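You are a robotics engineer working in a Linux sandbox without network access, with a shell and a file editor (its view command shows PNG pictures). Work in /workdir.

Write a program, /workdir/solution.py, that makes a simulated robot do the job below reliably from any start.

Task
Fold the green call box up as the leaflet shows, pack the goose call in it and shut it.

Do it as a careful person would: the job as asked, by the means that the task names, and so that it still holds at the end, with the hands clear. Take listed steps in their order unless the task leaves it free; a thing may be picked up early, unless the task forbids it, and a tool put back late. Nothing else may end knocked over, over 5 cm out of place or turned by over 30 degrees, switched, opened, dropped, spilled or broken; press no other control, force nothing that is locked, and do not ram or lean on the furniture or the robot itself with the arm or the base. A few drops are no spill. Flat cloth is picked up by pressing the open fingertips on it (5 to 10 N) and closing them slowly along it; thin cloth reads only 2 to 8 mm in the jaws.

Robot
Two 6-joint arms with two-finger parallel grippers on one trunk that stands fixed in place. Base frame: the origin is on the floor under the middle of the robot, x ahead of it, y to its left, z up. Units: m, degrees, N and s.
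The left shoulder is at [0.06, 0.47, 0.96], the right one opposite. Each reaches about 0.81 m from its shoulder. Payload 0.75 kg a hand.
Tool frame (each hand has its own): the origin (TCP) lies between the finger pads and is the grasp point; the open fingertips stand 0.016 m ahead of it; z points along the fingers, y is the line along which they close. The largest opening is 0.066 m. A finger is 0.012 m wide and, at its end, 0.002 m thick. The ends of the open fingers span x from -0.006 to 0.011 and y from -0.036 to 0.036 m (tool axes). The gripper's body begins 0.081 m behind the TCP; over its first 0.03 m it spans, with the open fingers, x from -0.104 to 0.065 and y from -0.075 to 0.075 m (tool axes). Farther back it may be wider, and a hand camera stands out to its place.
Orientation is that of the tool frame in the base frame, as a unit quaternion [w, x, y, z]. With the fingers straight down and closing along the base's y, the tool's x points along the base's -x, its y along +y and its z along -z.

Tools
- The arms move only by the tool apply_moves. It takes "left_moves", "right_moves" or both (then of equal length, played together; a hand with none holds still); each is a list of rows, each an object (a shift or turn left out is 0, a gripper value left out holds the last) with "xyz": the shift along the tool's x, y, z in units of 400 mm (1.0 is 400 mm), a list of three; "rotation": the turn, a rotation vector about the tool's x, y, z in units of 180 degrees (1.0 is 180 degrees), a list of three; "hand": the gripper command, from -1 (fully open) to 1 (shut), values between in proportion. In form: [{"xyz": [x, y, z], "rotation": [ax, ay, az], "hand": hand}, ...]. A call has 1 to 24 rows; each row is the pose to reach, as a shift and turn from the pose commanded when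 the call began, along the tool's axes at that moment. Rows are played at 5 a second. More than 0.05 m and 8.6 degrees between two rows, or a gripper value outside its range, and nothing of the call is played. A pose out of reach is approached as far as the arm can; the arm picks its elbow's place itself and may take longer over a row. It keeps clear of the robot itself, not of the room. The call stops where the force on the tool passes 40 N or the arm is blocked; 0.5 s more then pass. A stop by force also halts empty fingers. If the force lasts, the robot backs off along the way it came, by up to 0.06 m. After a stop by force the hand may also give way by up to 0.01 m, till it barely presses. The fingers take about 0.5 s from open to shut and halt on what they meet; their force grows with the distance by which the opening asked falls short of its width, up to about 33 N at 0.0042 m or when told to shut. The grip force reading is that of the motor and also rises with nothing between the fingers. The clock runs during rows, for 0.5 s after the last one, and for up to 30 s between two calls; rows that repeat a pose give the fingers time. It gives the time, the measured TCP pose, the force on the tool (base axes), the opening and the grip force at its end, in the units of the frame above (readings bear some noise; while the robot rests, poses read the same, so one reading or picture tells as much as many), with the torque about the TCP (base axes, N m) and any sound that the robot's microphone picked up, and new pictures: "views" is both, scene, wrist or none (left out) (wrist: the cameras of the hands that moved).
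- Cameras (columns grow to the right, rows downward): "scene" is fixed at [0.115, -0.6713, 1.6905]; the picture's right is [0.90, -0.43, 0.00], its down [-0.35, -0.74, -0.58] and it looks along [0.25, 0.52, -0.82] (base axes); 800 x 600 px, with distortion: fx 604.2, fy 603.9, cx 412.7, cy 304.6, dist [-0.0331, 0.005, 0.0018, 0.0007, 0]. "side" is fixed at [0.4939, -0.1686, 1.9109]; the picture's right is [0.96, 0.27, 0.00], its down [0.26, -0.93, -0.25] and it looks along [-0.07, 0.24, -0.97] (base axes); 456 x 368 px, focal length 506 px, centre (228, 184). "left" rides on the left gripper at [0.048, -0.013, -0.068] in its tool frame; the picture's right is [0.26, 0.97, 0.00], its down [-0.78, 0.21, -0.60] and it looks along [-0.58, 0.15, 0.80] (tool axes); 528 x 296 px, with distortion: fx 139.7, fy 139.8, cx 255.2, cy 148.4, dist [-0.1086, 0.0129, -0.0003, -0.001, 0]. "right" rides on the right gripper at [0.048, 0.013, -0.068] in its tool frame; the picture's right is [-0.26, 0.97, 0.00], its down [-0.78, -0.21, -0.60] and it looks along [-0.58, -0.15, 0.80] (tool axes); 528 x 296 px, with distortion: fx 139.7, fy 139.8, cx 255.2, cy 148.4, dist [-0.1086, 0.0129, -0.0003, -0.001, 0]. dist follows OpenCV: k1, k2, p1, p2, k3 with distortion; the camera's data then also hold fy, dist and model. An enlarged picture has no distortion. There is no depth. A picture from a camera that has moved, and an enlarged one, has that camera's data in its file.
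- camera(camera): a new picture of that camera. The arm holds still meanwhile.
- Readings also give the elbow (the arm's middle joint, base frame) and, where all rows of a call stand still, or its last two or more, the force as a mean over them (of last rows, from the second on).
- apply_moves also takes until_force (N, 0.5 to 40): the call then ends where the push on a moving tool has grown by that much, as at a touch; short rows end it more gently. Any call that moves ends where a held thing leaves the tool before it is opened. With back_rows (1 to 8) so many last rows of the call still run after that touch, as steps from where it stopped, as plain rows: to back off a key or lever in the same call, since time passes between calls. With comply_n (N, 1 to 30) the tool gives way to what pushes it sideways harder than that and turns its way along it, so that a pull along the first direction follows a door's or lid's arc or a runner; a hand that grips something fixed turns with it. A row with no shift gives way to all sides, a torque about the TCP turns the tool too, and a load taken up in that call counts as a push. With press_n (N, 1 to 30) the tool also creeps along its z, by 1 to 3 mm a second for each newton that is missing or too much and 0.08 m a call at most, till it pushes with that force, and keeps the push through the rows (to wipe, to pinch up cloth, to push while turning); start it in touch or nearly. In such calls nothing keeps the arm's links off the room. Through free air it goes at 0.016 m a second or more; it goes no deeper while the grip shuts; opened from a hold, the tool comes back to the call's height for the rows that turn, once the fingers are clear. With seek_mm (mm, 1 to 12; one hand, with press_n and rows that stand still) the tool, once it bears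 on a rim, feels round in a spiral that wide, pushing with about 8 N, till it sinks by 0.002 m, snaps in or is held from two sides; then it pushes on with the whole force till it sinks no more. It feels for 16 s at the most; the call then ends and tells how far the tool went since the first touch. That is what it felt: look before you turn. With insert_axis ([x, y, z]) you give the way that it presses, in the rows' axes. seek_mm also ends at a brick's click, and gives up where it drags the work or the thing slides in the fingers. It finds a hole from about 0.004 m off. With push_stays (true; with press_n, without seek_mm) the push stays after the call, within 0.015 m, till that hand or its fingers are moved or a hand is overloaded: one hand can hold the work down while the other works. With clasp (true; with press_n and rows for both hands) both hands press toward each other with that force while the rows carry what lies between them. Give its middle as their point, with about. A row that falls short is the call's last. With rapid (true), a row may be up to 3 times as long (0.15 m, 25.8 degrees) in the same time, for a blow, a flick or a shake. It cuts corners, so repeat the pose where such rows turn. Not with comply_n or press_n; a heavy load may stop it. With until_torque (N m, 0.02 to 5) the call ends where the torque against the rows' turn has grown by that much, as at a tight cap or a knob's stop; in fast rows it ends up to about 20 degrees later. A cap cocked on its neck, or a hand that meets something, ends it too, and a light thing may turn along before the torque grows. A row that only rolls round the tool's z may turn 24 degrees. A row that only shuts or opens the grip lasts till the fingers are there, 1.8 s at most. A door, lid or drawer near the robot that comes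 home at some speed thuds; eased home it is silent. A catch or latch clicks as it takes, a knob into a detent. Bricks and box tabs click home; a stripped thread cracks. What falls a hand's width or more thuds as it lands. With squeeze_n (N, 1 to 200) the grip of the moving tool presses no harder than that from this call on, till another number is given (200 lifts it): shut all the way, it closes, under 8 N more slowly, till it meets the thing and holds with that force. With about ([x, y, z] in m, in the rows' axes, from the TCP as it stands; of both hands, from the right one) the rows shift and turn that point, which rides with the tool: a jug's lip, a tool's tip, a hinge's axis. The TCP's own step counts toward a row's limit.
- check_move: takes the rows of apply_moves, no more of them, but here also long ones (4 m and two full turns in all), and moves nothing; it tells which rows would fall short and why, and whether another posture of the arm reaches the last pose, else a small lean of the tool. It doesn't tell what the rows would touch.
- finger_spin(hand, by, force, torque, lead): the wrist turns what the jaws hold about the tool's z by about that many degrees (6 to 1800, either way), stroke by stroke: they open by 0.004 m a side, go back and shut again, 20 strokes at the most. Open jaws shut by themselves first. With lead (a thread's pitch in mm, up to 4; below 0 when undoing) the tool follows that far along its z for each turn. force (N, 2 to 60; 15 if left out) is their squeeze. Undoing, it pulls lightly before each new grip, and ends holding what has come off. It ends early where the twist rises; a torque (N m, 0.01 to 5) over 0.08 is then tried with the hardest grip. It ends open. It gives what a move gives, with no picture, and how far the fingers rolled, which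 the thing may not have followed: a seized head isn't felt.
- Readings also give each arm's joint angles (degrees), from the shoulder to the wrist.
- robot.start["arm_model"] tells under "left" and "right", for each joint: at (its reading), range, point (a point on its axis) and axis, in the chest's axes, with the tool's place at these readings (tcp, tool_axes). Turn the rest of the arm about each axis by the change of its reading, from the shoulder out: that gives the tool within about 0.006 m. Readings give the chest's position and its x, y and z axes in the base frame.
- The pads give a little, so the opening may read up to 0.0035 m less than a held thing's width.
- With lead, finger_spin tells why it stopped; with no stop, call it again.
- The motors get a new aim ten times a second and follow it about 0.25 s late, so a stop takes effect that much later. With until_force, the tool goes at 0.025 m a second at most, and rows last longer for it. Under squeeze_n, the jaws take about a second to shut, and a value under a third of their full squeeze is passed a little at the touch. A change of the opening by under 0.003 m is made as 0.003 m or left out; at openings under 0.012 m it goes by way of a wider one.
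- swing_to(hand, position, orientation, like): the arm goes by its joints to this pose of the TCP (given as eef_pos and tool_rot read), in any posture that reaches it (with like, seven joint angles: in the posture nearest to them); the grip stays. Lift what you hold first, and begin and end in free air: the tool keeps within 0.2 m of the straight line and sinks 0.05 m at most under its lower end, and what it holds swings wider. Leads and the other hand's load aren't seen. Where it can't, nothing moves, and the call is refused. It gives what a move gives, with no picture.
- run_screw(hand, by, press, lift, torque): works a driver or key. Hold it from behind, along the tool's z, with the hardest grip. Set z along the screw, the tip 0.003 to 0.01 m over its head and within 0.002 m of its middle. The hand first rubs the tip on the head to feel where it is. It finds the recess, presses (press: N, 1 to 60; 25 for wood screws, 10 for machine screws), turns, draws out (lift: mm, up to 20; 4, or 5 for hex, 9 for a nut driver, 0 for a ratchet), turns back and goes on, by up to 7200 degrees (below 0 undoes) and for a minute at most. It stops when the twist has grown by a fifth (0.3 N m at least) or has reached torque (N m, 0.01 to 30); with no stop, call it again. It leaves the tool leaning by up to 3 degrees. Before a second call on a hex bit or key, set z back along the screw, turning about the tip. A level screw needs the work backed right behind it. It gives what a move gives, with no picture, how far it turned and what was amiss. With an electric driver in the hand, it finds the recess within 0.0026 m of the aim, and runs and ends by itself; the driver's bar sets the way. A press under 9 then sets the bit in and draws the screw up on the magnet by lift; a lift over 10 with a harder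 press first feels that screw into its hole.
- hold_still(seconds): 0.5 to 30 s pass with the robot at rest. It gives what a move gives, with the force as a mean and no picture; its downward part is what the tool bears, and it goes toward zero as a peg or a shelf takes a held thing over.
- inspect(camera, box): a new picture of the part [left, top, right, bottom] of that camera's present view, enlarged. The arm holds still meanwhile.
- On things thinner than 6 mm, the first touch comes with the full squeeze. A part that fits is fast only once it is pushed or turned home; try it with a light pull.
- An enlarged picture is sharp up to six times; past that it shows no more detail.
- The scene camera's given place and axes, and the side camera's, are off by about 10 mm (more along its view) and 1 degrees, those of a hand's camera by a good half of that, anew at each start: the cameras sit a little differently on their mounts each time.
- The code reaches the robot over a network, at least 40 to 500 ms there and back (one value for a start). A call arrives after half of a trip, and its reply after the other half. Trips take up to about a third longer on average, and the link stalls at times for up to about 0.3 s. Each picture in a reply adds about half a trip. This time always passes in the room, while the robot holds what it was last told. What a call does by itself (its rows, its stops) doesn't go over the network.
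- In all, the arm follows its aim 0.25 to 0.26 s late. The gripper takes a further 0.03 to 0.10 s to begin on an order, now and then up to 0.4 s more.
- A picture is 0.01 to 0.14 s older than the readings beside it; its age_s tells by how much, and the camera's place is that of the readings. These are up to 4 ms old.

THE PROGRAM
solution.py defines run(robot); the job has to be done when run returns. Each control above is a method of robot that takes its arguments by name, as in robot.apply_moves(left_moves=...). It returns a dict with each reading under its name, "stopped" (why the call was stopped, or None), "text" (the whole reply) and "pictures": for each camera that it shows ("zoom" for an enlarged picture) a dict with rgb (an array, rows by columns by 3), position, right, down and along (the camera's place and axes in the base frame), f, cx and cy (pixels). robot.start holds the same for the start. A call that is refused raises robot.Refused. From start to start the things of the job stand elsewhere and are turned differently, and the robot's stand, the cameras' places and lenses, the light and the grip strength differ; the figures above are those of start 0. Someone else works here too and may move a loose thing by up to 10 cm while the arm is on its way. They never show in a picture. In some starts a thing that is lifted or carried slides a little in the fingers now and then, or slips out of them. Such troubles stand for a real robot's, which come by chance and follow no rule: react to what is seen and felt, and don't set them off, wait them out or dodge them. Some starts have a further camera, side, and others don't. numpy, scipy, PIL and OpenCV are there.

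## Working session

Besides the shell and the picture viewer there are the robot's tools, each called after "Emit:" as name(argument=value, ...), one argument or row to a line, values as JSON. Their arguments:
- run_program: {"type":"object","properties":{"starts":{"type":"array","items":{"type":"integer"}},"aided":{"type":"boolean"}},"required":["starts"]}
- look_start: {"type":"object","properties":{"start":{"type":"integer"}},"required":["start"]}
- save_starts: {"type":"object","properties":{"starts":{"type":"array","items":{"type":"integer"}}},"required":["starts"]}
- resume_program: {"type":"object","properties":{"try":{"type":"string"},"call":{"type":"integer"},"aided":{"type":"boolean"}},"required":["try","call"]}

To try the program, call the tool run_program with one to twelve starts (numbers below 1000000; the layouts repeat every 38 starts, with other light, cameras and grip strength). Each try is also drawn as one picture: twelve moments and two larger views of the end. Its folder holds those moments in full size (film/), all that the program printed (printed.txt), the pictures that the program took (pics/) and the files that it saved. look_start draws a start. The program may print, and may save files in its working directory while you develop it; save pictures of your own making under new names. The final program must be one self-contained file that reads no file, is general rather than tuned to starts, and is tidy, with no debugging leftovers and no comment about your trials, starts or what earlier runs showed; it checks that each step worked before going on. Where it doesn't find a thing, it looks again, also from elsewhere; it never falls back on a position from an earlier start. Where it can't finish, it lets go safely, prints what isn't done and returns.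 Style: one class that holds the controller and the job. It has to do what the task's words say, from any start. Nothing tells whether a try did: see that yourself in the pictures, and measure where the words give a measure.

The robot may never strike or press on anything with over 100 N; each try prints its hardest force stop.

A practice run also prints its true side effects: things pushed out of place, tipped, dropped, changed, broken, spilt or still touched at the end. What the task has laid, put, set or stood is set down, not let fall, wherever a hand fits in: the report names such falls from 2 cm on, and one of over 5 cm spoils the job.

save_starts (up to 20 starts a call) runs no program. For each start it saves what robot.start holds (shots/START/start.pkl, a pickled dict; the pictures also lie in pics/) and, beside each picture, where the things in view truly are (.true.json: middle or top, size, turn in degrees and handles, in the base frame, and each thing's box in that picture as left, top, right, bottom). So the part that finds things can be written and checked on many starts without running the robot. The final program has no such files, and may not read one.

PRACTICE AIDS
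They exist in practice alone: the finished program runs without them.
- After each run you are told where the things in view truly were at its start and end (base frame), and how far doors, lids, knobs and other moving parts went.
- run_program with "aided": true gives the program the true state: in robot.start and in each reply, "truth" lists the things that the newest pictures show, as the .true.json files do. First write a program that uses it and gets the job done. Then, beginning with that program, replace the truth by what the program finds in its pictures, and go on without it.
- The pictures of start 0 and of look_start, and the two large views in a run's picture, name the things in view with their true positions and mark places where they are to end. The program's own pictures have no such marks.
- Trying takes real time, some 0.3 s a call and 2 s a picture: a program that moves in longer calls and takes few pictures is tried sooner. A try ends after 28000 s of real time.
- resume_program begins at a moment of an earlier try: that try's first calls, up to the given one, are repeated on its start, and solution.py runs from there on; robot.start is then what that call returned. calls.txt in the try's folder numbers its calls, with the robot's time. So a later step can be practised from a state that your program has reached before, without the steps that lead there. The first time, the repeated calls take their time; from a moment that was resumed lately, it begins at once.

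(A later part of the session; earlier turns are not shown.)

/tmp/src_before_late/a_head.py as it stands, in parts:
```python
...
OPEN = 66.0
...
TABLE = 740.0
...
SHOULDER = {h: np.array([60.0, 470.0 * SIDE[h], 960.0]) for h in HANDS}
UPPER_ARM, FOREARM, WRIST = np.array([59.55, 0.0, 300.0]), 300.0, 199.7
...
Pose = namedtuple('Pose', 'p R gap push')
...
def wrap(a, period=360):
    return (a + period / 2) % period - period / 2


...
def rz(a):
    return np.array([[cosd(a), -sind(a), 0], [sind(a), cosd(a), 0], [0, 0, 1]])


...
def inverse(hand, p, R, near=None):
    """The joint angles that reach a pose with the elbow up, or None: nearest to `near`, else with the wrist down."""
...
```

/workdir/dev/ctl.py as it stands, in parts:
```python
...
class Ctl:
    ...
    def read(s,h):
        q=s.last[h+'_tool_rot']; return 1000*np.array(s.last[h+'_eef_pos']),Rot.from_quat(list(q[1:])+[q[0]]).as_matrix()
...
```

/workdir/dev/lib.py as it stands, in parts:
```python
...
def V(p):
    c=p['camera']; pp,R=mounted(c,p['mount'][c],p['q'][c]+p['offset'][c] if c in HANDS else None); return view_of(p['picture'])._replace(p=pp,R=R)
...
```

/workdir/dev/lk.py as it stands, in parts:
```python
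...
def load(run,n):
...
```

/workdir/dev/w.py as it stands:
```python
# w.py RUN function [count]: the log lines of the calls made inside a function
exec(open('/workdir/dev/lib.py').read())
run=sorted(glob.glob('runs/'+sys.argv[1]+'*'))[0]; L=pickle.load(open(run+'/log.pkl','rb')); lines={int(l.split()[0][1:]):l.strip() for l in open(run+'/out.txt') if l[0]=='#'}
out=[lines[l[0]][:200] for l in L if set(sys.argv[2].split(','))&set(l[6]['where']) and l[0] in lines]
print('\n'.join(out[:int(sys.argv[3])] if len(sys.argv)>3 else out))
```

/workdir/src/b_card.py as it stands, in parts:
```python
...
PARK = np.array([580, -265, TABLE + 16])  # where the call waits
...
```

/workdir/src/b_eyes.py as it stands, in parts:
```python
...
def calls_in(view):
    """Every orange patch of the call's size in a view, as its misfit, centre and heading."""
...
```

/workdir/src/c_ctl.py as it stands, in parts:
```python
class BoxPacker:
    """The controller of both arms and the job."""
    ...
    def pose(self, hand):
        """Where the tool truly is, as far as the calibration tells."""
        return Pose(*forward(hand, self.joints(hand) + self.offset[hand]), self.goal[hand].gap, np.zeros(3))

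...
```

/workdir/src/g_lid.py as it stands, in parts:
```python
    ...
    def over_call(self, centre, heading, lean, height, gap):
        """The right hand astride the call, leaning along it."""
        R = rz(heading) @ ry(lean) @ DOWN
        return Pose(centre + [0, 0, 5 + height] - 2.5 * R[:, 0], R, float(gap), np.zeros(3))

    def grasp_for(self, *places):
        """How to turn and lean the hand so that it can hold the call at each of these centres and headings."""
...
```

```bash
cd /workdir && ls runs | tail -15; ls runs/080_start90 runs/080_start97; tail -45 runs/080_start90/out.txt | cut -c1-260; cat dev/hook.py
```

```text
078_start84
078_start85
079_start27
080_start86
080_start87
080_start88
080_start89
080_start90
080_start91
080_start92
080_start93
080_start94
080_start95
080_start96
080_start97
runs/080_start90:
calls.txt
film
film.png
log.pkl
marks.pkl
out.txt
pics
pics.pkl
printed.txt
solution.py

runs/080_start97:
calls.txt
film
film.png
log.pkl
marks.pkl
out.txt
pics
pics.pkl
printed.txt
solution.py
#297 R[219 290 3] e[-0 1 -2] g30.8 |
#298 R[-39 205 19] e[1 -0 -0] g30.8 | call=(324,-192,773,-88)
#299 R[2 -0 25] e[-2 -0 0] g30.8 F[-8 16 3] | call=(361,13,779,-88,10)
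#300 R[2 3 8] e[-2 3 -1] g30.8 | box=(361,17,741,0) call=(360,10,761,-89,10)
#301 R[-41 0 116] e[-3 0 -1] F[8 -19 -3] | B=90 box=(359,17,741,0) call=(362,9,759,-89)
#302 L[18 225 199] e[-1 -1 -1] R[11 226 198] e[-2 0 -2] | Lbe=90 Rbe=90
  look 0.93 [-6.2 2.6 0.4] {'left wing': (102, 96)}
#306 L[-11 360 206] e[2 -1 2] |
#307 R[-48 42 163] e[-4 -2 1] |
#309 R[-70 201 159] e[-0 1 -1] |
== packed call 309 t=666
#310 L[139 40 205] e[-1 -0 -1] F[-21 14 -5] R[9 131 90] e[-1 1 0] g0.0 |
#311 L[129 9 156] e[-2 -1 -1] R[9 94 75] e[-1 -0 -0] g0.0 |
#312 R[8 94 67] e[-2 -0 1] g0.0 F[-1 -0 21] |
#313 L[160 12 174] e[2 2 -1] F[21 -16 1] | Lbe=89 Lid=-32
#314 L[111 12 174] e[2 2 -3] F[18 -17 0] | B=91 Lbe=90 Lid=-15 T=69
#315 L[63 11 161] e[-4 0 -3] | Lid=3 T=74
#316 L[29 10 138] e[-2 0 -5] | Lid=18 T=85
#317 L[14 10 125] e[-2 0 -2] F[11 -14 1] | Lid=33 T=92
#318 L[3 9 113] e[-3 -1 -2] | Lid=45 T=106
#319 L[-5 9 102] e[-3 -1 -4] | B=90 Lid=56 T=112
#320 L[-9 10 95] e[-2 -0 -3] | Lid=64
#321 L[-10 11 87] e[0 1 -3] | Lid=70
#322 L[-0 14 88] e[9 4 0] | F=89 Lfe=89 Li=88 Lid=66 T=103
#323 L[-8 13 75] e[4 3 -6] | Lfe=90 Lid=79 T=99
#324 L[-16 12 62] e[-2 2 -9] | Lid=91 T=88
#325 L[-15 12 62] e[-1 1 1] F[-12 19 22] | Lid=92
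#326 R[-16 123 89] e[-25 -17 -11] g0.0 F[7 -20 -27] | Rbe=89 Rfe=89 Ri=93 Ro=89 Rt=86 box=(345,-18,753,-6,7) call=(348,-24,771,-95,7)
#327 | Ri=95 Rt=84 box=(345,-20,754,-6,8) call=(348,-25,773,-96,8)
#328 L[-11 10 122] e[4 0 1] | B=91 Rbe=90 Rfe=90 Ro=90 box=(371,-40,758,-9,10) call=(374,-42,776,-98,10)
#329 L[-12 393 205] e[1 -0 0] R[-17 400 208] e[1 0 4] | Lw=95 Lt=91 Lid=91 box=(295,-171,741,11) call=(264,-162,759,-80)
#330 |
#331 L[-16 250 177] e[-0 0 -0] R[-23 227 199] e[-2 2 -1] |
#335 L[-50 292 140] e[1 -1 2] R[-65 272 162] e[-1 -1 -0] |
#339 L[32 249 235] e[0 -1 2] R[30 225 254] e[-1 0 1] |
  look 0.00 [] {}
WITHDRAW
#343 |
#344 L[42 301 347] e[1 2 0] |
#345 |
#346 R[39 274 370] e[0 1 2] |
#347 L[-13 393 205] e[0 -0 1] |
#348 |
#349 R[-19 399 202] e[-1 -0 -2] |
#350 |

# ------------------------------------------------------------------ development harness
import pickle, time, base64, zlib
_out=open('out.txt','w')
def say(*a): print(*a,file=_out,flush=True)
def fmt(v,k=0): return '['+' '.join('%.*f'%(k,x) for x in v)+']'
SHORT={'front wall':'F','back wall':'B','lid':'Lid','tuck flap':'T'}
for _a in('left','right'):
    for _n,_k in(('front ear','fe'),('back ear','be'),('outer wall','o'),('wall top','t'),('inner wall','i'),('lid wing','w')): SHORT[_a+' '+_n]=_a[0].upper()+_k
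def truth_of(r): return {t['name']:t for t in r.get('truth',[])}
class Dev(BoxPacker):
    SKIP=('robot','reply','log','marks','shown','pics','rows')
    def __init__(s,robot):
        super().__init__(robot); s.n=0; s.rows={}; s.pics=[]; s.T={}; s.fing={}; s.log=[]; s.marks={}; s.shown={}; s.cams={k:{a:(b if a!='rgb' else b.shape) for a,b in v.items()} for k,v in robot.start.get('pictures',{}).items()}
        global STATE,MARK; STATE=MARK=None
        if STATES and (DRY or robot.start['time']>5): _,MARK,STATE=min(STATES,key=lambda e:0 if DRY else np.abs(np.array(e[0])-s.key()).sum())
        if STATE: s.__dict__.update(pickle.loads(zlib.decompress(base64.b64decode(STATE)))); s.goal={h:Pose(*g) for h,g in s.goal.items()}
    def key(s): return [*s.reply['left_eef_pos'],*s.reply['right_eef_pos'],s.reply['time']/1000]
    def mark(s,name):
        d={k:v for k,v in s.__dict__.items() if k not in s.SKIP}; d['goal']={h:tuple(g) for h,g in s.goal.items()}
        s.marks[name]=(s.n,pickle.dumps(d),s.key()); pickle.dump(s.marks,open('marks.pkl','wb')); say('==',name,'call',s.n,'t=%.0f'%s.reply['time'])
    def local(s,h):
        P=s.pose(h); return rz(s.yaw).T@(P.p+P.R@[2.5,s.fing.get(h,0)*s.goal[h].gap/2,16]-s.origin)*[1,SIDE[h],1]
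    def call(s,name,**k):
        r=super().call(name,**k); s.n+=1
        s.log.append((s.n,name,{a:b for a,b in k.items() if not a.endswith('moves')},{a:b for a,b in r.items() if a!='pictures'},dict(s.command),{h:tuple(g) for h,g in s.goal.items()},dict(offset=dict(s.offset),box=dict(s.box),moves={a:b for a,b in k.items() if a.endswith('moves')},where=[f.name for f in __import__('traceback').extract_stack()][-8:])))
        s.T.update(truth_of(r))
        if name=='camera' and not DRY: s.pics.append(dict(n=s.n,camera=k['camera'],picture=r['pictures'][k['camera']],q={h:s.joints(h) for h in HANDS},offset=dict(s.offset),mount=dict(s.mount),box=dict(s.box),truth=dict(s.T),after=list(s.marks)[-1:] ))
        if name in('apply_moves','hold_still','swing_to'):
            o='#%d'%s.n
            for h in HANDS:
                if h+'_moves' in k:
                    P=s.pose(h); g=s.goal[h]; e=rz(s.yaw).T@(P.p-g.p)*[1,SIDE[h],1]
                    o+=' %s%s e%s'%(h[0].upper(),fmt(s.local(h)),fmt(e))
                    if g.gap<12: o+=' g%.1f'%s.gap(h)
                    if np.linalg.norm(r[h+'_wrist_force'])>FMIN: o+=' F'+fmt(rz(s.yaw).T@r[h+'_wrist_force']*[1,SIDE[h],1])
            T=truth_of(r); now={SHORT[n[15:]]:round(t['now']) for n,t in sorted(T.items()) if 'now' in t}
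            b=T.get('green call box')
            if b: now['box']=(*[round(1000*x) for x in b['centre']],round(b['yaw']+90))+((b['tilt'],) if b['tilt'] else ())
            b=T.get('goose call')
            if b: now['call']=(*[round(1000*x) for x in b['centre']],round(b['yaw']))+((b['tilt'],) if b['tilt'] else ())
            o+=' |'+''.join(' %s=%s'%(a,str(v).replace(' ','')) for a,v in now.items() if s.shown.get(a,0)!=v); s.shown.update(now)
            extra=[l[:110] for l in r['text'].split('\n') if l and not l.startswith(('time','left','right','chest','stops so far'))]
            say(o,*[l[:170] for l in extra])
        return r
    def tip(s,hand,point,R,gap=0.,finger=0,*a,**k):
        s.fing[hand]=finger*SIDE[hand]; return super().tip(hand,point,R,gap,finger,*a,**k)
    def true_box(s):
        b=s.T['green call box']; s.expect(1000*np.array(b['centre']),b['yaw']+90); s.box.update({n[15:].replace('wall top','top').replace(' wall','').replace('lid wing','wing').replace('tuck ',''):t['now'] for n,t in s.T.items() if 'now' in t})
    def off(s):
        b=s.T.get('green call box')
        if b and not DRY: say('  seen-true',fmt([s.box['x']-1000*b['centre'][0],s.box['y']-1000*b['centre'][1],wrap(s.yaw-b['yaw']-90)],1))
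    def snap(s,cam='scene',size=520,at=(0,0,50)):
        if DRY: return
        c=s.cams[cam]; d=(s.origin+at)/1000-c['position']; z=d@c['along']
        u=c['cx']+c['f']*(d@c['right'])/z; v=c['cy']+c['f']*(d@c['down'])/z; w=c['f']*size/z/2000
        H,W=c['rgb'][:2]; hh=w*H/W; u=np.clip(u,w,W-w); v=np.clip(v,hh,H-hh)
        return s.call('inspect',camera=cam,box=[int(u-w),int(v-hh),int(u+w),int(v+hh)])
    def done(s): pickle.dump(s.log,open('log.pkl','wb')); pickle.dump(s.pics,open('pics.pkl','wb'))
DRY=False; FMIN=20
```

```bash
cd /workdir && tail -45 runs/080_start97/out.txt | cut -c1-260 | head -36; for r in runs/080_start9[1-6] runs/080_start8[689] runs/078_*; do echo $r; python3 dev/w.py ${r#runs/} shut_lid | tail -7 | head -4 | cut -c1-150; done
```

```text
#297 R[216 291 0] e[-2 1 -5] g30.8 | call=(575,-276,756,-91,3)
#298 R[-40 204 19] e[0 -1 -0] g30.8 | call=(319,-191,774,-89,3)
#299 R[3 -1 23] e[-1 -1 -2] g30.8 F[-9 14 3] | call=(359,14,777,-89,7)
#300 R[3 1 6] e[-1 1 -3] g30.8 | call=(358,12,761,-89,7)
#301 R[-39 -0 118] e[-1 -0 1] F[9 -19 -4] | Rt=93 box=(355,17,741,0) call=(359,12,759,-89)
#302 L[19 226 199] e[-1 0 -1] R[12 225 199] e[-0 -1 -1] | Lbe=90 Rbe=90
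  look 0.94 [-1.0 1.0 0.6] {}
#306 L[-11 361 205] e[2 -1 1] |
#307 R[-45 40 161] e[-2 -3 -1] |
#309 R[-71 197 159] e[-1 -3 -1] |
== packed call 309 t=628
#310 L[143 39 202] e[-1 -1 -0] F[-18 12 -3] R[10 131 88] e[-0 1 -2] g0.0 |
#311 L[133 9 150] e[-2 -2 -3] R[9 93 73] e[-1 -1 -2] g0.0 |
#312 R[8 94 65] e[-2 -0 -1] g0.0 F[-2 1 21] |
#313 L[157 12 172] e[0 2 -3] F[12 -11 -3] | Lid=-31
#314 L[110 14 173] e[1 3 -3] F[12 -12 -0] | B=91 Lid=-14 T=67
#315 L[63 12 161] e[-3 2 -3] | Lid=4 T=74
#316 L[28 11 137] e[-3 1 -7] | Lid=21 Rt=94 T=85
#317 L[12 11 125] e[-3 0 -2] F[9 -15 0] | Lid=35 T=91 box=(355,16,741,0)
#318 L[1 10 113] e[-5 0 -2] | Li=87 Lid=49 T=104
#319 L[-8 10 102] e[-5 0 -4] | B=90 Lid=61 T=110
#320 L[-10 11 93] e[-3 1 -5] | Lid=68 T=112 box=(355,17,741,0)
#321 L[-9 13 86] e[2 3 -3] | Lid=72 T=114 box=(356,17,741,-1) call=(360,12,759,-89)
#322 L[-1 14 88] e[9 4 1] | F=89 Lfe=89 Lt=92 Lid=66 T=104
#323 L[-7 14 76] e[5 3 -5] | Lid=79 T=99 call=(359,12,759,-89)
#324 L[-15 13 63] e[-1 2 -8] | Lid=91 T=88
#325 L[-15 12 62] e[-0 2 2] F[-7 16 22] | Lid=92 Rt=93
#326 R[-14 122 88] e[-23 -19 -11] g0.0 F[9 -21 -25] | Rbe=89 Rfe=89 Ri=94 Ro=89 Rt=85 box=(341,-19,754,-6,7) call=(345,-22,772,-94,7)
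#327 | Lfe=90 Ri=97 Rt=83 box=(341,-21,755,-6,8) call=(344,-24,773,-95,8)
#328 L[-11 10 123] e[3 -0 3] | B=91 Rbe=90 Rfe=90 Ro=90 Rt=82 box=(366,-41,759,-8,10) call=(370,-40,776,-97,10)
#329 L[-12 396 203] e[0 0 -1] R[-20 396 205] e[1 -2 1] | Li=88 Lw=89 Ri=92 Rt=87 box=(294,-183,741,12) call=(262,-170,759,-75)
#330 |
#331 L[-16 250 176] e[-0 0 -1] R[-22 225 199] e[1 -0 -0] |
#335 L[-50 293 138] e[-0 -1 1] R[-65 272 163] e[0 -1 -0] |
#339 L[34 250 234] e[0 0 1] R[31 225 253] e[1 -0 -1] |
  look 0.00 [] {}
runs/080_start91
#333 L[-16 13 62] e[-2 3 -9] | Lid=91 T=88
#334 L[-15 13 61] e[-1 3 1] F[-10 18 23] | Lid=92
#335 R[10 139 100] e[-0 -1 0] g0.0 | box=(360,18,741,1) call=(362,10,759,-88)
#336 |
runs/080_start92
#332 L[-16 12 61] e[-2 2 -9] | Lid=91 T=88
#333 L[-16 11 61] e[-1 1 0] F[-9 19 21] | Lid=92
#334 R[11 140 99] e[1 0 -1] g0.0 | box=(356,15,741,0)
#335 | box=(357,14,741,0) call=(364,6,759,91)
runs/080_start93
#324 L[-15 13 63] e[-1 3 -8] | Lid=91 Rbe=91 T=88 box=(353,18,741,0)
#325 L[-14 13 63] e[0 2 2] F[-9 19 27] | Lid=92 box=(354,18,741,0)
#326 R[10 140 100] e[-0 -0 -0] g0.0 | Rbe=90 Rfe=90 box=(354,15,741,0) call=(360,11,759,-89)
#327 | Rt=93 call=(360,10,759,-89)
runs/080_start94
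#323 L[-15 15 63] e[-1 5 -7] | Lid=91 T=89
#324 L[-15 15 62] e[-0 4 1] F[-9 19 21] | Lid=92 T=88
#325 R[9 141 101] e[-1 1 1] g0.0 | box=(353,18,741,1) call=(357,10,759,-90)
#326 |
runs/080_start95
#329 L[-14 14 63] e[-0 4 -8] | Lid=91 T=88
#330 L[-14 14 62] e[1 3 2] F[-10 19 22] | Lid=92
#331 R[9 140 100] e[-1 -0 -0] g0.0 | Ri=87 call=(362,6,759,90)
#332 | box=(357,16,741,0) call=(363,5,759,90)
runs/080_start96
#324 L[-16 11 63] e[-2 1 -7] | Lid=91 T=88
#325 L[-15 11 63] e[-0 1 2] F[-10 19 23] | Lid=92
#326 R[10 140 100] e[0 0 -0] g0.0 | box=(361,19,741,1) call=(364,14,759,91)
#327 | box=(361,18,741,1) call=(365,13,759,91)
runs/080_start86
#340 L[-16 12 63] e[-2 2 -8] | Lid=91 T=88 box=(356,19,741,2)
#341 L[-16 11 62] e[-1 1 2] F[-9 18 25] | Lid=92
#342 R[10 140 99] e[0 -0 -1] g0.0 | box=(357,18,741,2) call=(362,8,759,91)
#343 | call=(362,7,759,91)
runs/080_start88
#327 L[-17 13 64] e[-3 3 -7] F[-5 13 9] | Lid=91 T=88
#328 L[-17 12 63] e[-2 2 3] F[-12 21 24] | Lid=92 box=(364,17,741,-3)
#329 R[9 139 101] e[-1 -1 1] g0.0 | box=(365,16,741,-3) call=(368,10,759,-92)
#330 | box=(366,15,741,-3)
runs/080_start89
#338 L[-15 13 62] e[-1 3 -9] | Lid=91 T=88
#339 L[-14 13 62] e[0 2 1] F[-10 20 23] | Lid=92
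#340 R[11 139 99] e[1 -1 -1] g0.0 | Rfe=90 box=(357,18,741,1) call=(361,14,759,-89)
#341 | Lfe=90 box=(358,18,741,1) call=(362,14,759,-89)
runs/078_start80
#342 L[-16 14 62] e[-2 4 -9] | Lid=90 T=90 box=(355,14,741,0) call=(355,5,759,91)
#343 L[-16 14 59] e[-1 3 -1] F[-7 18 20] | Lid=92 T=88
#344 R[8 139 100] e[-2 -1 0] g0.0 | box=(355,13,741,0) call=(356,4,759,91)
#345 | box=(355,12,741,0) call=(356,3,759,91)
runs/078_start81
#342 L[-15 12 62] e[-1 2 -9] | Lid=91 T=88
#343 L[-15 11 61] e[-0 1 1] F[-9 18 22] | Lid=92
#344 R[10 140 100] e[-0 -0 0] g0.0 | box=(357,15,741,0) call=(362,8,759,90)
#345 | box=(358,15,741,0) call=(362,7,759,90)
runs/078_start82
#390 L[-15 14 62] e[-1 3 -8] | Lid=91 T=88
#391 L[-15 13 62] e[-0 3 2] F[-9 19 22] | Lid=92
#392 R[8 139 99] e[-2 -1 -1] g0.0 | box=(354,21,741,0)
#393 | box=(354,20,741,0) call=(357,15,759,-90)
runs/078_start83
#378 L[-13 13 62] e[1 3 -8] | Lid=91 T=88
#379 L[-13 12 62] e[1 2 2] F[-9 20 22] | Lid=92
#380 R[11 140 100] e[1 -0 -0] g0.0 | Ri=86 box=(355,17,741,1) call=(359,8,759,91)
#381 | box=(355,16,741,1) call=(360,8,759,91)
runs/078_start84
#357 L[-12 15 63] e[2 4 -8] | Lid=91 T=88
#358 L[-11 14 62] e[4 3 2] F[-8 18 26] | Lid=92
#359 R[9 140 100] e[-1 -0 0] g0.0 | box=(356,17,741,1) call=(360,11,759,-90)
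#360 | box=(356,16,741,1) call=(360,10,759,-90)
runs/078_start85
#350 L[-15 12 62] e[-1 2 -9] | Lid=91 T=88
#351 L[-15 11 62] e[-0 1 1] F[-8 19 21] | Lid=92
#352 R[10 141 100] e[0 1 -0] g0.0 | Ri=87 box=(353,21,741,-1) call=(360,9,759,89)
#353 |
```

```bash
cd /workdir && grep -n "flap call" -A22 runs/080_start87/out.txt | cut -c1-220; cat dev/lib.py; ls runs/080_start90/pics | tail; ls runs/080_start90/film
```

```text
249:== flap call 283 t=586
250-#284 L[-15 361 204] e[2 -1 0] |
251-#285 R[175 329 162] e[0 -1 0] |
252-WITHDRAW
253-#287 |
254-#288 L[-15 361 336] e[-1 -0 2] |
255-#289 |
256-#290 R[158 350 289] e[1 0 2] |
257-#291 L[-17 362 205] e[-0 1 1] |
258-#292 |
259-#293 R[-22 396 203] e[1 -2 -1] |
260-#294 |
261-FAILED-packed
262-== failedpacked call 294 t=602
263-#295 L[-18 362 205] e[-0 0 1] |
264-#296 R[177 330 164] e[2 0 2] |
265-WITHDRAW
266-#298 |
267-#299 L[-17 361 336] e[1 -0 2] |
268-#300 |
269-#301 R[158 351 291] e[1 1 2] |
270-#302 L[-18 362 205] e[-1 0 1] |
271-#303 |
import glob,pickle,json,time,sys,os
exec(''.join(open(f).read() for f in sorted(glob.glob('/workdir/src/*.py')) if 'z_' not in f))
np.set_printoptions(precision=1,suppress=True,linewidth=200)
def draw(view,rgb,box,k=2,crop=True):
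    im=cv2.resize(np.asarray(rgb)[...,::-1].copy(),None,fx=k,fy=k,interpolation=cv2.INTER_CUBIC)
    P,_,N=folded(box); px=project(view,seen_side(view,P,N)); q=(px+.5)*k-.5
    for i in range(len(RIMS)): cv2.polylines(im,[np.round(16*q[OWNER==i]).astype(np.int32)],True,(255,0,255),1,cv2.LINE_AA,4)
    i,p,_,_=edges(view,box,2)
    for u in (p+.5)*k-.5: cv2.circle(im,tuple(np.round(u).astype(int)),1,(0,255,255),-1)
    if crop:
        lo=np.clip(q.min(0)-25,0,None).astype(int); hi=np.clip(q.max(0)+25,lo+20,None).astype(int); im=im[lo[1]:hi[1],lo[0]:hi[0]]
    return im
def sheet(ims,cols,w=400,h=300,out='/tmp/t.png'):
    T=[]
    for im in ims:
        t=np.zeros((h,w,3),np.uint8)
        if im.size:
            k=min(w/im.shape[1],h/im.shape[0]); im=cv2.resize(im,(max(1,int(im.shape[1]*k)),max(1,int(im.shape[0]*k))),interpolation=cv2.INTER_AREA); t[:im.shape[0],:im.shape[1]]=im
        T.append(t)
    while len(T)%cols: T.append(0*T[0])
    cv2.imwrite(out,np.vstack([np.hstack(T[i:i+cols]) for i in range(0,len(T),cols)]))
def V(p):
    c=p['camera']; pp,R=mounted(c,p['mount'][c],p['q'][c]+p['offset'][c] if c in HANDS else None); return view_of(p['picture'])._replace(p=pp,R=R)
def key(n): return n[15:].replace('wall top','top').replace(' wall','').replace('lid wing','wing').replace('tuck ','')
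def true_state(T):
    b=T['green call box']; s={**FLAT,'x':1000*b['centre'][0],'y':1000*b['centre'][1],'z':TABLE,'yaw':b['yaw']+90}
    s.update({key(n):t['now'] for n,t in T.items() if 'now' in t}); return s
376_right.json
376_right.png
377_scene.json
377_scene.png
379_left.json
379_left.png
380_right.json
380_right.png
381_scene.json
381_scene.png
00_0s.png
01_33s.png
02_78s.png
03_121s.png
04_162s.png
05_260s.png
06_339s.png
07_479s.png
08_551s.png
09_633s.png
10_732s.png
11_752s.png
```

```bash
cd /workdir && cat > /tmp/br.py <<'E'
exec(open('/workdir/dev/lib.py').read())
for run in sorted(glob.glob('runs/080_*')+glob.glob('runs/078_*')):
    L=pickle.load(open(run+'/log.pkl','rb'))
    rows=[l for l in L if 'shut_lid' in l[6]['where']]
    if not rows: continue
    out=[]
    for l in rows[1:16]:
        r=l[3]; b=BoxPacker.__new__(BoxPacker); b.reply=r; b.offset=l[6]['offset']; b.goal={h:Pose(*g) for h,g in l[5].items()}
        P=b.pose('right'); T={t['name']:t for t in r.get('truth',[])}
        if 'green call box' in T: B=T['green call box']
        o=np.r_[1000*np.array(B['centre'][:2]),TABLE]
        q=rz(B['yaw']+90).T@(P.p+P.R@[2.5,0,16]-o)
        out.append('%.1f,%.1f'%(-q[1],q[2]))
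    print(run[5:],' '.join(out))
E
python3 /tmp/br.py
```

```text
078_start80 91.1,73.0 92.6,65.7 92.6,65.7 92.6,65.6 92.6,65.6 92.6,65.6 92.7,65.6 92.7,65.6 92.7,65.6 92.7,65.6 92.7,65.6 92.6,65.7 92.6,65.7 92.7,65.7 92.9,65.6
078_start81 92.9,75.7 94.5,65.7 94.4,65.7 94.3,65.7 94.3,65.6 94.2,65.6 94.2,65.6 94.2,65.6 94.3,65.6 94.3,65.6 94.1,65.6 93.9,65.6 93.9,65.6 93.9,65.6 94.2,65.5
078_start82 95.8,75.4 97.3,63.8 97.3,63.8 97.1,63.8 97.1,63.8 97.1,63.8 97.1,63.8 97.0,63.7 97.0,63.7 97.0,63.8 97.9,63.8 97.8,64.0 97.8,64.0 97.8,64.0 97.9,63.9
078_start83 95.2,73.3 95.0,65.9 94.9,65.8 94.9,65.8 94.8,65.8 94.8,65.8 94.8,65.8 94.8,65.8 94.7,65.7 94.7,65.7 94.6,65.8 94.6,65.8 94.6,65.8 94.6,65.8 94.8,65.6
078_start84 94.5,73.4 95.0,65.3 94.9,65.3 94.8,65.3 94.7,65.2 94.7,65.3 94.7,65.2 94.7,65.2 94.7,65.2 94.8,65.2 94.8,65.2 94.7,65.2 94.7,65.2 94.7,65.2 94.9,65.1
078_start85 98.3,74.8 99.7,64.2 99.5,64.3 99.4,64.3 99.3,64.2 99.2,64.3 99.2,64.3 99.2,64.3 99.2,64.2 98.8,64.3 99.6,64.3 99.6,64.3 99.6,64.3 99.6,64.3 99.9,64.2
080_start86 95.0,74.5 96.3,64.0 96.4,64.0 96.4,63.9 96.4,63.9 96.4,63.9 96.4,63.9 96.5,63.9 96.5,63.8 96.4,63.8 97.4,63.8 97.4,64.0 97.2,64.0 97.3,64.0 97.6,63.8
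080_start88 93.2,74.8 92.5,65.9 92.4,65.9 92.3,65.9 92.3,65.9 92.3,66.0 92.3,66.0 92.3,65.9 93.3,65.8 94.2,66.0 94.3,65.8 94.2,65.9 94.1,65.9 94.2,65.9 93.4,65.8
080_start89 96.9,73.4 97.8,64.3 97.4,64.2 97.1,64.2 97.1,64.2 97.2,64.2 97.1,64.1 97.1,64.1 97.1,64.1 97.1,64.1 97.0,64.1 96.9,64.1 96.9,64.2 96.9,64.2 97.1,64.0
080_start90 91.4,74.9 91.2,66.7 91.2,66.8 91.2,66.8 91.2,66.7 91.2,66.7 91.3,66.7 91.3,66.7 91.2,66.7 91.3,66.7 91.3,66.7 91.5,65.8 91.6,65.7 91.6,65.7 91.8,65.6
080_start91 94.2,75.3 95.5,65.5 95.3,65.5 95.0,65.5 94.8,65.5 94.7,65.6 94.7,65.6 95.7,65.5 95.7,65.5 95.6,65.5 95.5,65.5 95.5,65.6 95.5,65.6 95.5,65.6 95.7,65.4
080_start92 90.2,73.9 91.0,66.2 90.9,66.2 90.7,66.2 90.6,66.2 90.5,66.2 90.5,66.1 90.5,66.1 90.5,66.1 90.5,66.1 91.6,66.0 91.6,66.0 91.6,66.0 91.6,66.0 91.6,65.9
080_start93 92.9,73.5 92.9,65.4 92.8,65.3 92.7,65.3 92.7,65.3 92.6,65.3 92.6,65.3 92.6,65.3 92.6,65.3 93.3,65.3 93.1,65.4 92.9,65.4 92.9,65.4 92.9,65.4 93.2,65.2
080_start94 98.5,74.2 99.3,65.3 99.1,65.3 98.9,65.3 98.8,65.3 98.8,65.1 98.8,65.1 98.8,65.1 98.7,65.1 98.7,65.0 98.6,65.1 98.5,65.2 98.5,65.2 98.5,65.2 98.7,65.0
080_start95 91.3,74.0 91.7,66.1 91.6,66.2 91.5,66.0 91.5,66.0 91.4,66.1 91.4,66.1 91.4,66.1 91.4,66.1 91.4,66.1 91.4,66.1 91.3,66.1 91.3,66.1 91.3,66.1 91.5,66.0
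080_start96 95.7,75.1 97.0,65.3 96.9,65.3 96.7,65.3 96.6,65.2 96.5,65.3 96.5,65.3 96.4,65.3 96.4,65.3 96.4,65.3 96.3,65.3 96.3,65.3 96.2,65.3 96.3,65.3 96.4,65.2
080_start97 91.8,73.3 92.8,65.0 92.7,65.0 92.7,65.0 92.6,65.0 92.6,65.0 91.6,65.0 91.6,64.9 91.6,64.9 92.6,64.9 92.4,64.9 92.5,64.5 92.6,64.5 92.6,64.5 92.8,64.3
```

View /workdir/runs/080_start90/film.png

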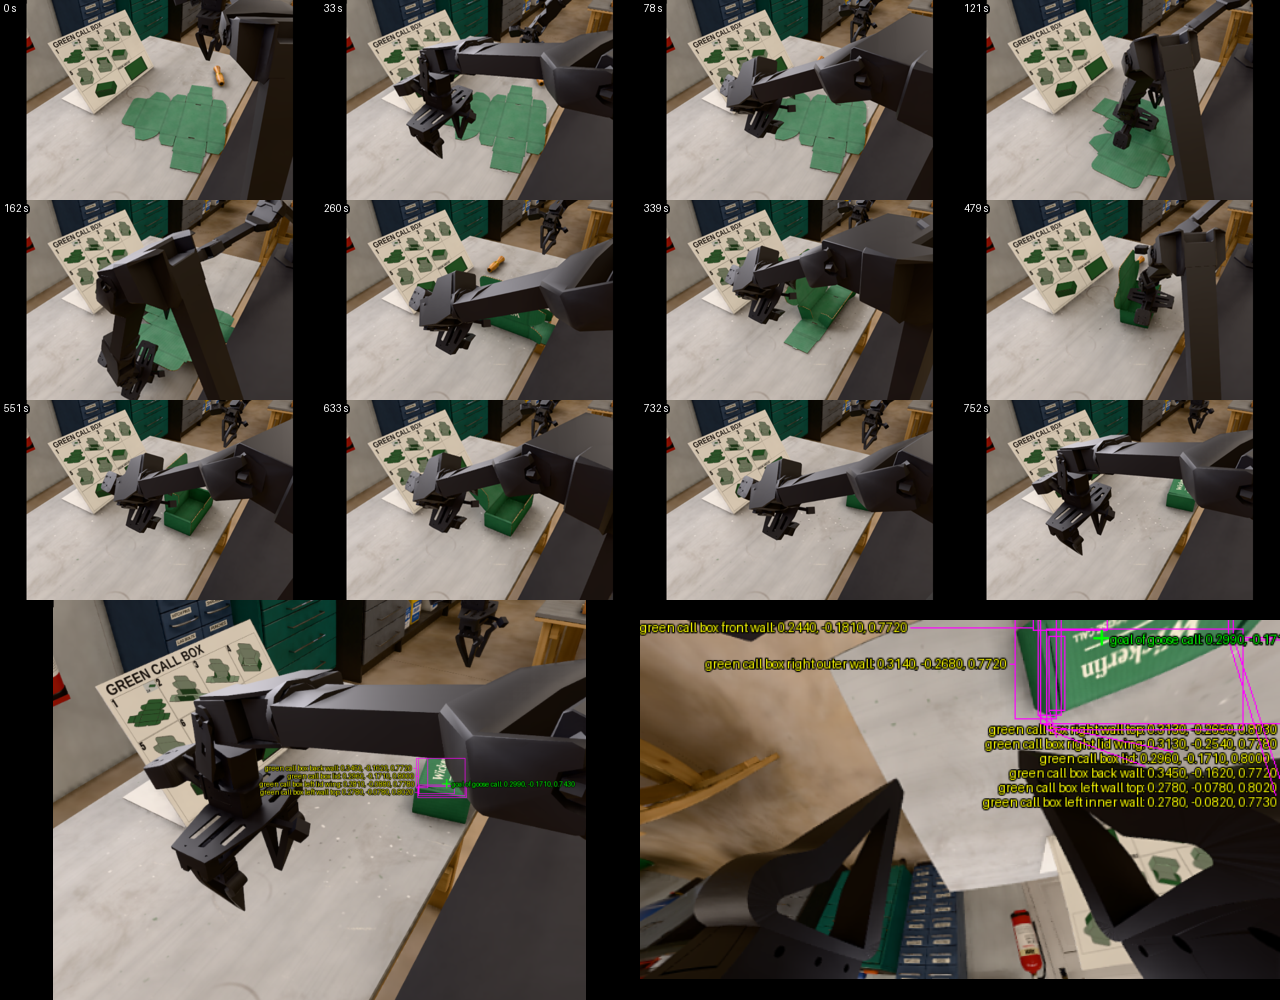

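```bash
cd /workdir && cat > /tmp/r87.py <<'E'
exec(open('/workdir/dev/lib.py').read())
c=BoxPacker.__new__(BoxPacker)
centre=np.array([582,-177,756.]); heading=75
for turn in sorted(wrap(np.array([90,-90])-heading),key=abs):
    g=c.grasp_for((centre,heading),(PARK,heading+turn)); print(turn,g)
    if g:
        h=c.over_call(centre,heading+g[0],g[1],90,OPEN); p=h.p+25*h.R[:,0]*[1,1,0]
        print(np.linalg.norm(h.p-WRIST*h.R[:,2]-SHOULDER['right']),np.linalg.norm(p-WRIST*h.R[:,2]-SHOULDER['right']),inverse('right',p,h.R))
E
python3 /tmp/r87.py; python3 - <<'E'
import pickle
L=pickle.load(open('/workdir/runs/080_start87/log.pkl','rb'))
for l in L[283:288]: print(l[0],l[1],l[6]['where'])
E
cat dev/dry.py | head -80; cat dev/st.py
```

```text
15.0 (0, -8)
587.9985734276485 571.7571359461258 [ 25.7  50.7  49.9   6.3  74.3 -50.8]
-165.0 (0, -8)
587.9985734276485 571.7571359461258 [ 25.7  50.7  49.9   6.3  74.3 -50.8]
284 apply_moves ['run', '<genexpr>', 'attempt', 'attempt', 'pack_call', 'travel', 'play', 'call']
285 apply_moves ['<genexpr>', 'attempt', 'attempt', 'pack_call', 'find_call', 'travel', 'play', 'call']
286 camera ['run', '<genexpr>', 'attempt', 'attempt', 'pack_call', 'find_call', 'view', 'call']
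287 swing_to ['run', '<genexpr>', 'attempt', 'attempt', 'withdraw', 'withdraw', 'take_over', 'call']
288 apply_moves ['<genexpr>', 'attempt', 'attempt', 'withdraw', 'withdraw', 'move', 'play', 'call']
# dry run of solution.py on a kinematic stand-in: reach, joint limits, clearances to table, deck and the other hand
import sys,pickle,numpy as np,os
from scipy.spatial import cKDTree
start=pickle.load(open('shots/%s/start.pkl'%(sys.argv[1] if len(sys.argv)>1 else 8),'rb'))
import json; start['truth']=[t for c in start['pictures'] for t in json.load(open('shots/%s/pics/000_%s.true.json'%(sys.argv[1] if len(sys.argv)>1 else 8,c)))['things']]
src=open('solution.py').read(); os.makedirs('/tmp/dry',exist_ok=True); os.chdir('/tmp/dry'); G={}; exec(src,G); G['DRY']=True; G['say']=lambda *a:print(*a) if a[0]=='==' else None
globals().update({k:G[k] for k in 'forward inverse linkage turn_by Rotation LIMITS HANDS Dev'.split()})
def boxpts(x,y,z,d=8):
    g=np.stack(np.meshgrid(*[np.linspace(a,b,max(2,int(abs(b-a)/d)+1)) for a,b in(x,y,z)]),-1).reshape(-1,3); return g
def hand_pts(h,gap):
    P=[boxpts((-20,20),(-75,75),(-70,-95)),boxpts((20,35),(-40,40),(-90,-95)),boxpts((-30,25),(-28,28),(-95,-165)),boxpts((-104,-60),(-22,22),(-92,-130)),boxpts((-60,-30),(-15,15),(-110,-130)),
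       boxpts((45,65),np.array([-23,-3])*(1 if h=='left' else -1),(-68,-88)),boxpts((-35,35),(-35,35),(-165,-235),12)]
    F=[]
    for t in np.arange(8,88,6):
        w=min(6+.34*t,27); a=.09*t; b=min(2+.37*t,24)
        for s in(1,-1): F+=[[2.5+x,s*(gap/2+y),16-t] for x in(-w,0,w) for y in(a,b)]
    return np.vstack(P),np.array(F)
class Fake:
    class Refused(Exception): pass
    def __init__(s):
        s.start=start; s.t=0; s.n=0; s.q={h:np.delete(np.array(start[h+'_joint angles']),2) for h in HANDS}; s.gap={h:66. for h in HANDS}; s.dev=None
    def state(s):
        r=dict(heard='click',stopped=None,text='',time=s.t,pictures={},truth=start['truth'])
        for h in HANDS:
            p,R=forward(h,s.q[h]); x=Rotation.from_matrix(R).as_quat()
            r.update({h+'_eef_pos':p/1000,h+'_tool_rot':[x[3],*x[:3]],h+'_joint angles':np.insert(s.q[h],2,0),h+'_finger_gap':max(s.gap[h],3)/1000,h+'_wrist_force':np.zeros(3),h+'_gripper_force':0})
        return r
    def hold_still(s,seconds): s.t+=seconds; s.n+=1; return s.state()
    def camera(s,**k): s.n+=1; return s.state()
    inspect=swing_to=camera
    def apply_moves(s,**k):
        s.n+=1; rows={h:k[h+'_moves'] for h in HANDS if h+'_moves' in k}; base={h:forward(h,s.q[h]) for h in rows}; worst={}
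        def note(key,v,lim):
            if v<lim: worst[key]=min(worst.get(key,1e9),v)
        N=len(next(iter(rows.values())))
        for i in range(N):
            for h in rows:
                r=rows[h][i]; p,R=base[h]; q=inverse(h,p+R@np.array(r['xyz'])*400,R@turn_by(np.array(r['rotation'])*180),s.q[h])
                if q is None: note(h+' unreachable',0,1); continue
                note(h+' jump',-np.abs(q-s.q[h]).max(),-20); s.q[h]=q; s.gap[h]=33*(1-r['hand'])
                m=np.minimum(q-LIMITS[0],LIMITS[1]-q); note('%s limit j%d'%(h,m.argmin()),m.min(),6); note(h+' singular',abs(q[4]),14)
            W={}
            for h in HANDS:
                q=s.q[h]+s.dev.offset[h]; p,R,pts,_=linkage(h,q); B,F=hand_pts(h,s.gap[h]); B=p+B@R.T; F=p+F@R.T; W[h]=np.vstack([B,F]); W[h+'B']=B
                if h in rows:
                    note(h+' table',B[:,2].min()-740,5); X=W[h]; note(h+' deck',np.maximum(X[:,0]-180,X[:,2]-835).min(),15)
            if s.travelling:
                P=G['folded'](s.dev.box)[0]; M=np.array([P[G['OWNER']==k].mean(0) for k in range(len(G['RIMS']))])[G['OWNER']]; P=np.vstack([P+t*(M-P) for t in (0,.2,.4,.6,.8)])
                for h in rows: note(h+' box',cKDTree(P).query(W[h],distance_upper_bound=40)[0].min(),18)
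            elif s.dev.box['right outer']>80:
                P=G['folded'](s.dev.box)[0]; M=np.array([P[G['OWNER']==k].mean(0) for k in range(len(G['RIMS']))])[G['OWNER']]; P=np.vstack([P+t*(M-P) for t in (0,.2,.4,.6,.8)])
                for h in rows: note(h+' body',cKDTree(P).query(W[h+'B'],distance_upper_bound=40)[0].min(),14)
            note('hands',cKDTree(W['left']).query(W['right'],distance_upper_bound=40)[0].min(),22)
        s.t+=.2*N+.7
        if worst: print('  #%d'%s.dev.n,[fr.name+':%d'%fr.lineno for fr in __import__('traceback').extract_stack() if fr.filename=='<string>' and fr.name not in('call','play','move','travel','run','<lambda>')][-1:],{a:round(float(b)) for a,b in worst.items()})
        return s.state()
f=Fake(); init=Dev.__init__
def init2(s,robot):
    init(s,robot); f.dev=s
    if G.get('STATE'):
        for h in HANDS: f.q[h]=inverse(h,*s.command[h],np.array([45,30,100,0,120,0.])); f.gap[h]=s.goal[h].gap
        s.reply=f.state()
    else: s.T=G['truth_of'](start); tb(s); s.callat=[np.array(s.T['goose call']['centre'])*1000,s.T['goose call']['yaw']]
tb=Dev.true_box; Dev.__init__=init2; Dev.true_box=lambda s:None
Dev.miss=lambda s,h:np.zeros(3); Dev.view=lambda s,c:None; G['on_fingers']=lambda v,m:m
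G['search']=lambda v,b,*a:dict(f.dev.box); G['fit']=lambda v,b,l,*a,**k:(b,1); G['edges']=lambda *a:None; G['adjust']=lambda b,sh,o,m:(b,o,m,0); G['settle']=lambda v,b,l:b
G['calls_in']=lambda v:[(0,*getattr(f.dev,'callat',(G['PARK'],90)))]
rc=Dev.release_call
def rel(s): s.callat=(G['PARK'],90); rc(s)
Dev.release_call=rel
pc=Dev.put_call_in
def pci(s,*a): r=pc(s,*a); s.callat=(s.origin+[5,0,16],90); return r
Dev.put_call_in=pci
gp=Dev.gap; Dev.gap=lambda s,h:31 if sys._getframe(1).f_code.co_name in('take_call','carry') else gp(s,h)
tr=Dev.travel; f.travelling=False
def trav(s,**k):
    f.travelling=True; r=tr(s,**k); f.travelling=False; return r
Dev.travel=trav
G['run'](f); print('time %.0f calls %d'%(f.t,f.n))
# static clearance checks
import numpy as np, re
from scipy.spatial import cKDTree
src=''.join(open('/workdir/src/'+f).read() for f in sorted(__import__('os').listdir('/workdir/src')) if f.endswith('.py')); exec(src)
d=open('/workdir/dev/dry.py').read(); exec(d[d.index('def boxpts'):d.index('class Fake')])
c=BoxPacker.__new__(BoxPacker); c.box={**FLAT,'x':358,'y':18,'z':740,'front':90,'back':90,**dict.fromkeys(EARS,90)}
for h in HANDS: c.box.update({h+' outer':90,h+' top':94,h+' inner':86})
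def pts(h,P): B,F=hand_pts(h,P.gap); return P.p+B@P.R.T,P.p+F@P.R.T
def card(only=None,**st):
    P=folded({**c.box,**{k.replace('_',' '):v for k,v in st.items()}})[0]; M=np.array([P[OWNER==k].mean(0) for k in range(len(RIMS))])[OWNER]; keep=np.array([only is None or any(o in list(PANELS)[k] for o in only) for k in OWNER])
    return np.vstack([(P+t*(M-P))[keep] for t in np.arange(0,1,.1)])
def dist(A,B): return round(cKDTree(A).query(B)[0].min())
def fmt(v): return '['+' '.join('%.0f'%x for x in v)+']'
```

```bash
cd /workdir && cat > /tmp/r87.py <<'E'
exec(open('/workdir/dev/lib.py').read())
c=BoxPacker.__new__(BoxPacker)
P=pickle.load(open('runs/080_start87/pics.pkl','rb'))
p=[p for p in P if p['n']==286][0]
found=calls_in(V(p)); print(found)
_,centre,heading=min(found,key=lambda f:f[0]); heading=80+wrap(heading-80,180)
print(np.linalg.norm(centre + [0, 0, WRIST] - SHOULDER['right']))
for turn in sorted(wrap(np.array([90,-90])-heading),key=abs):
    g=c.grasp_for((centre,heading),(PARK,heading+turn)); print(turn,g)
    if g:
        h=c.over_call(centre,heading+g[0],g[1],90,OPEN); p=h.p+25*h.R[:,0]*[1,1,0]
        print(np.linalg.norm(h.p-WRIST*h.R[:,2]-SHOULDER['right']),np.linalg.norm(p-WRIST*h.R[:,2]-SHOULDER['right']),inverse('right',p,h.R))
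E
python3 /tmp/r87.py
```

```text
[(np.float64(11.27161146398363), array([ 583.7, -169.5,  756. ]), np.float64(74.18945913619898))]
603.7854048107521
15.810540863801009 (180, 8)
589.1762483609291 606.3203727821291 None
-164.189459136199 (0, -16)
573.4478730133277 557.8484080044263 [ 24.3  47.4  57.2  13.4  65.6 -54.4]
```

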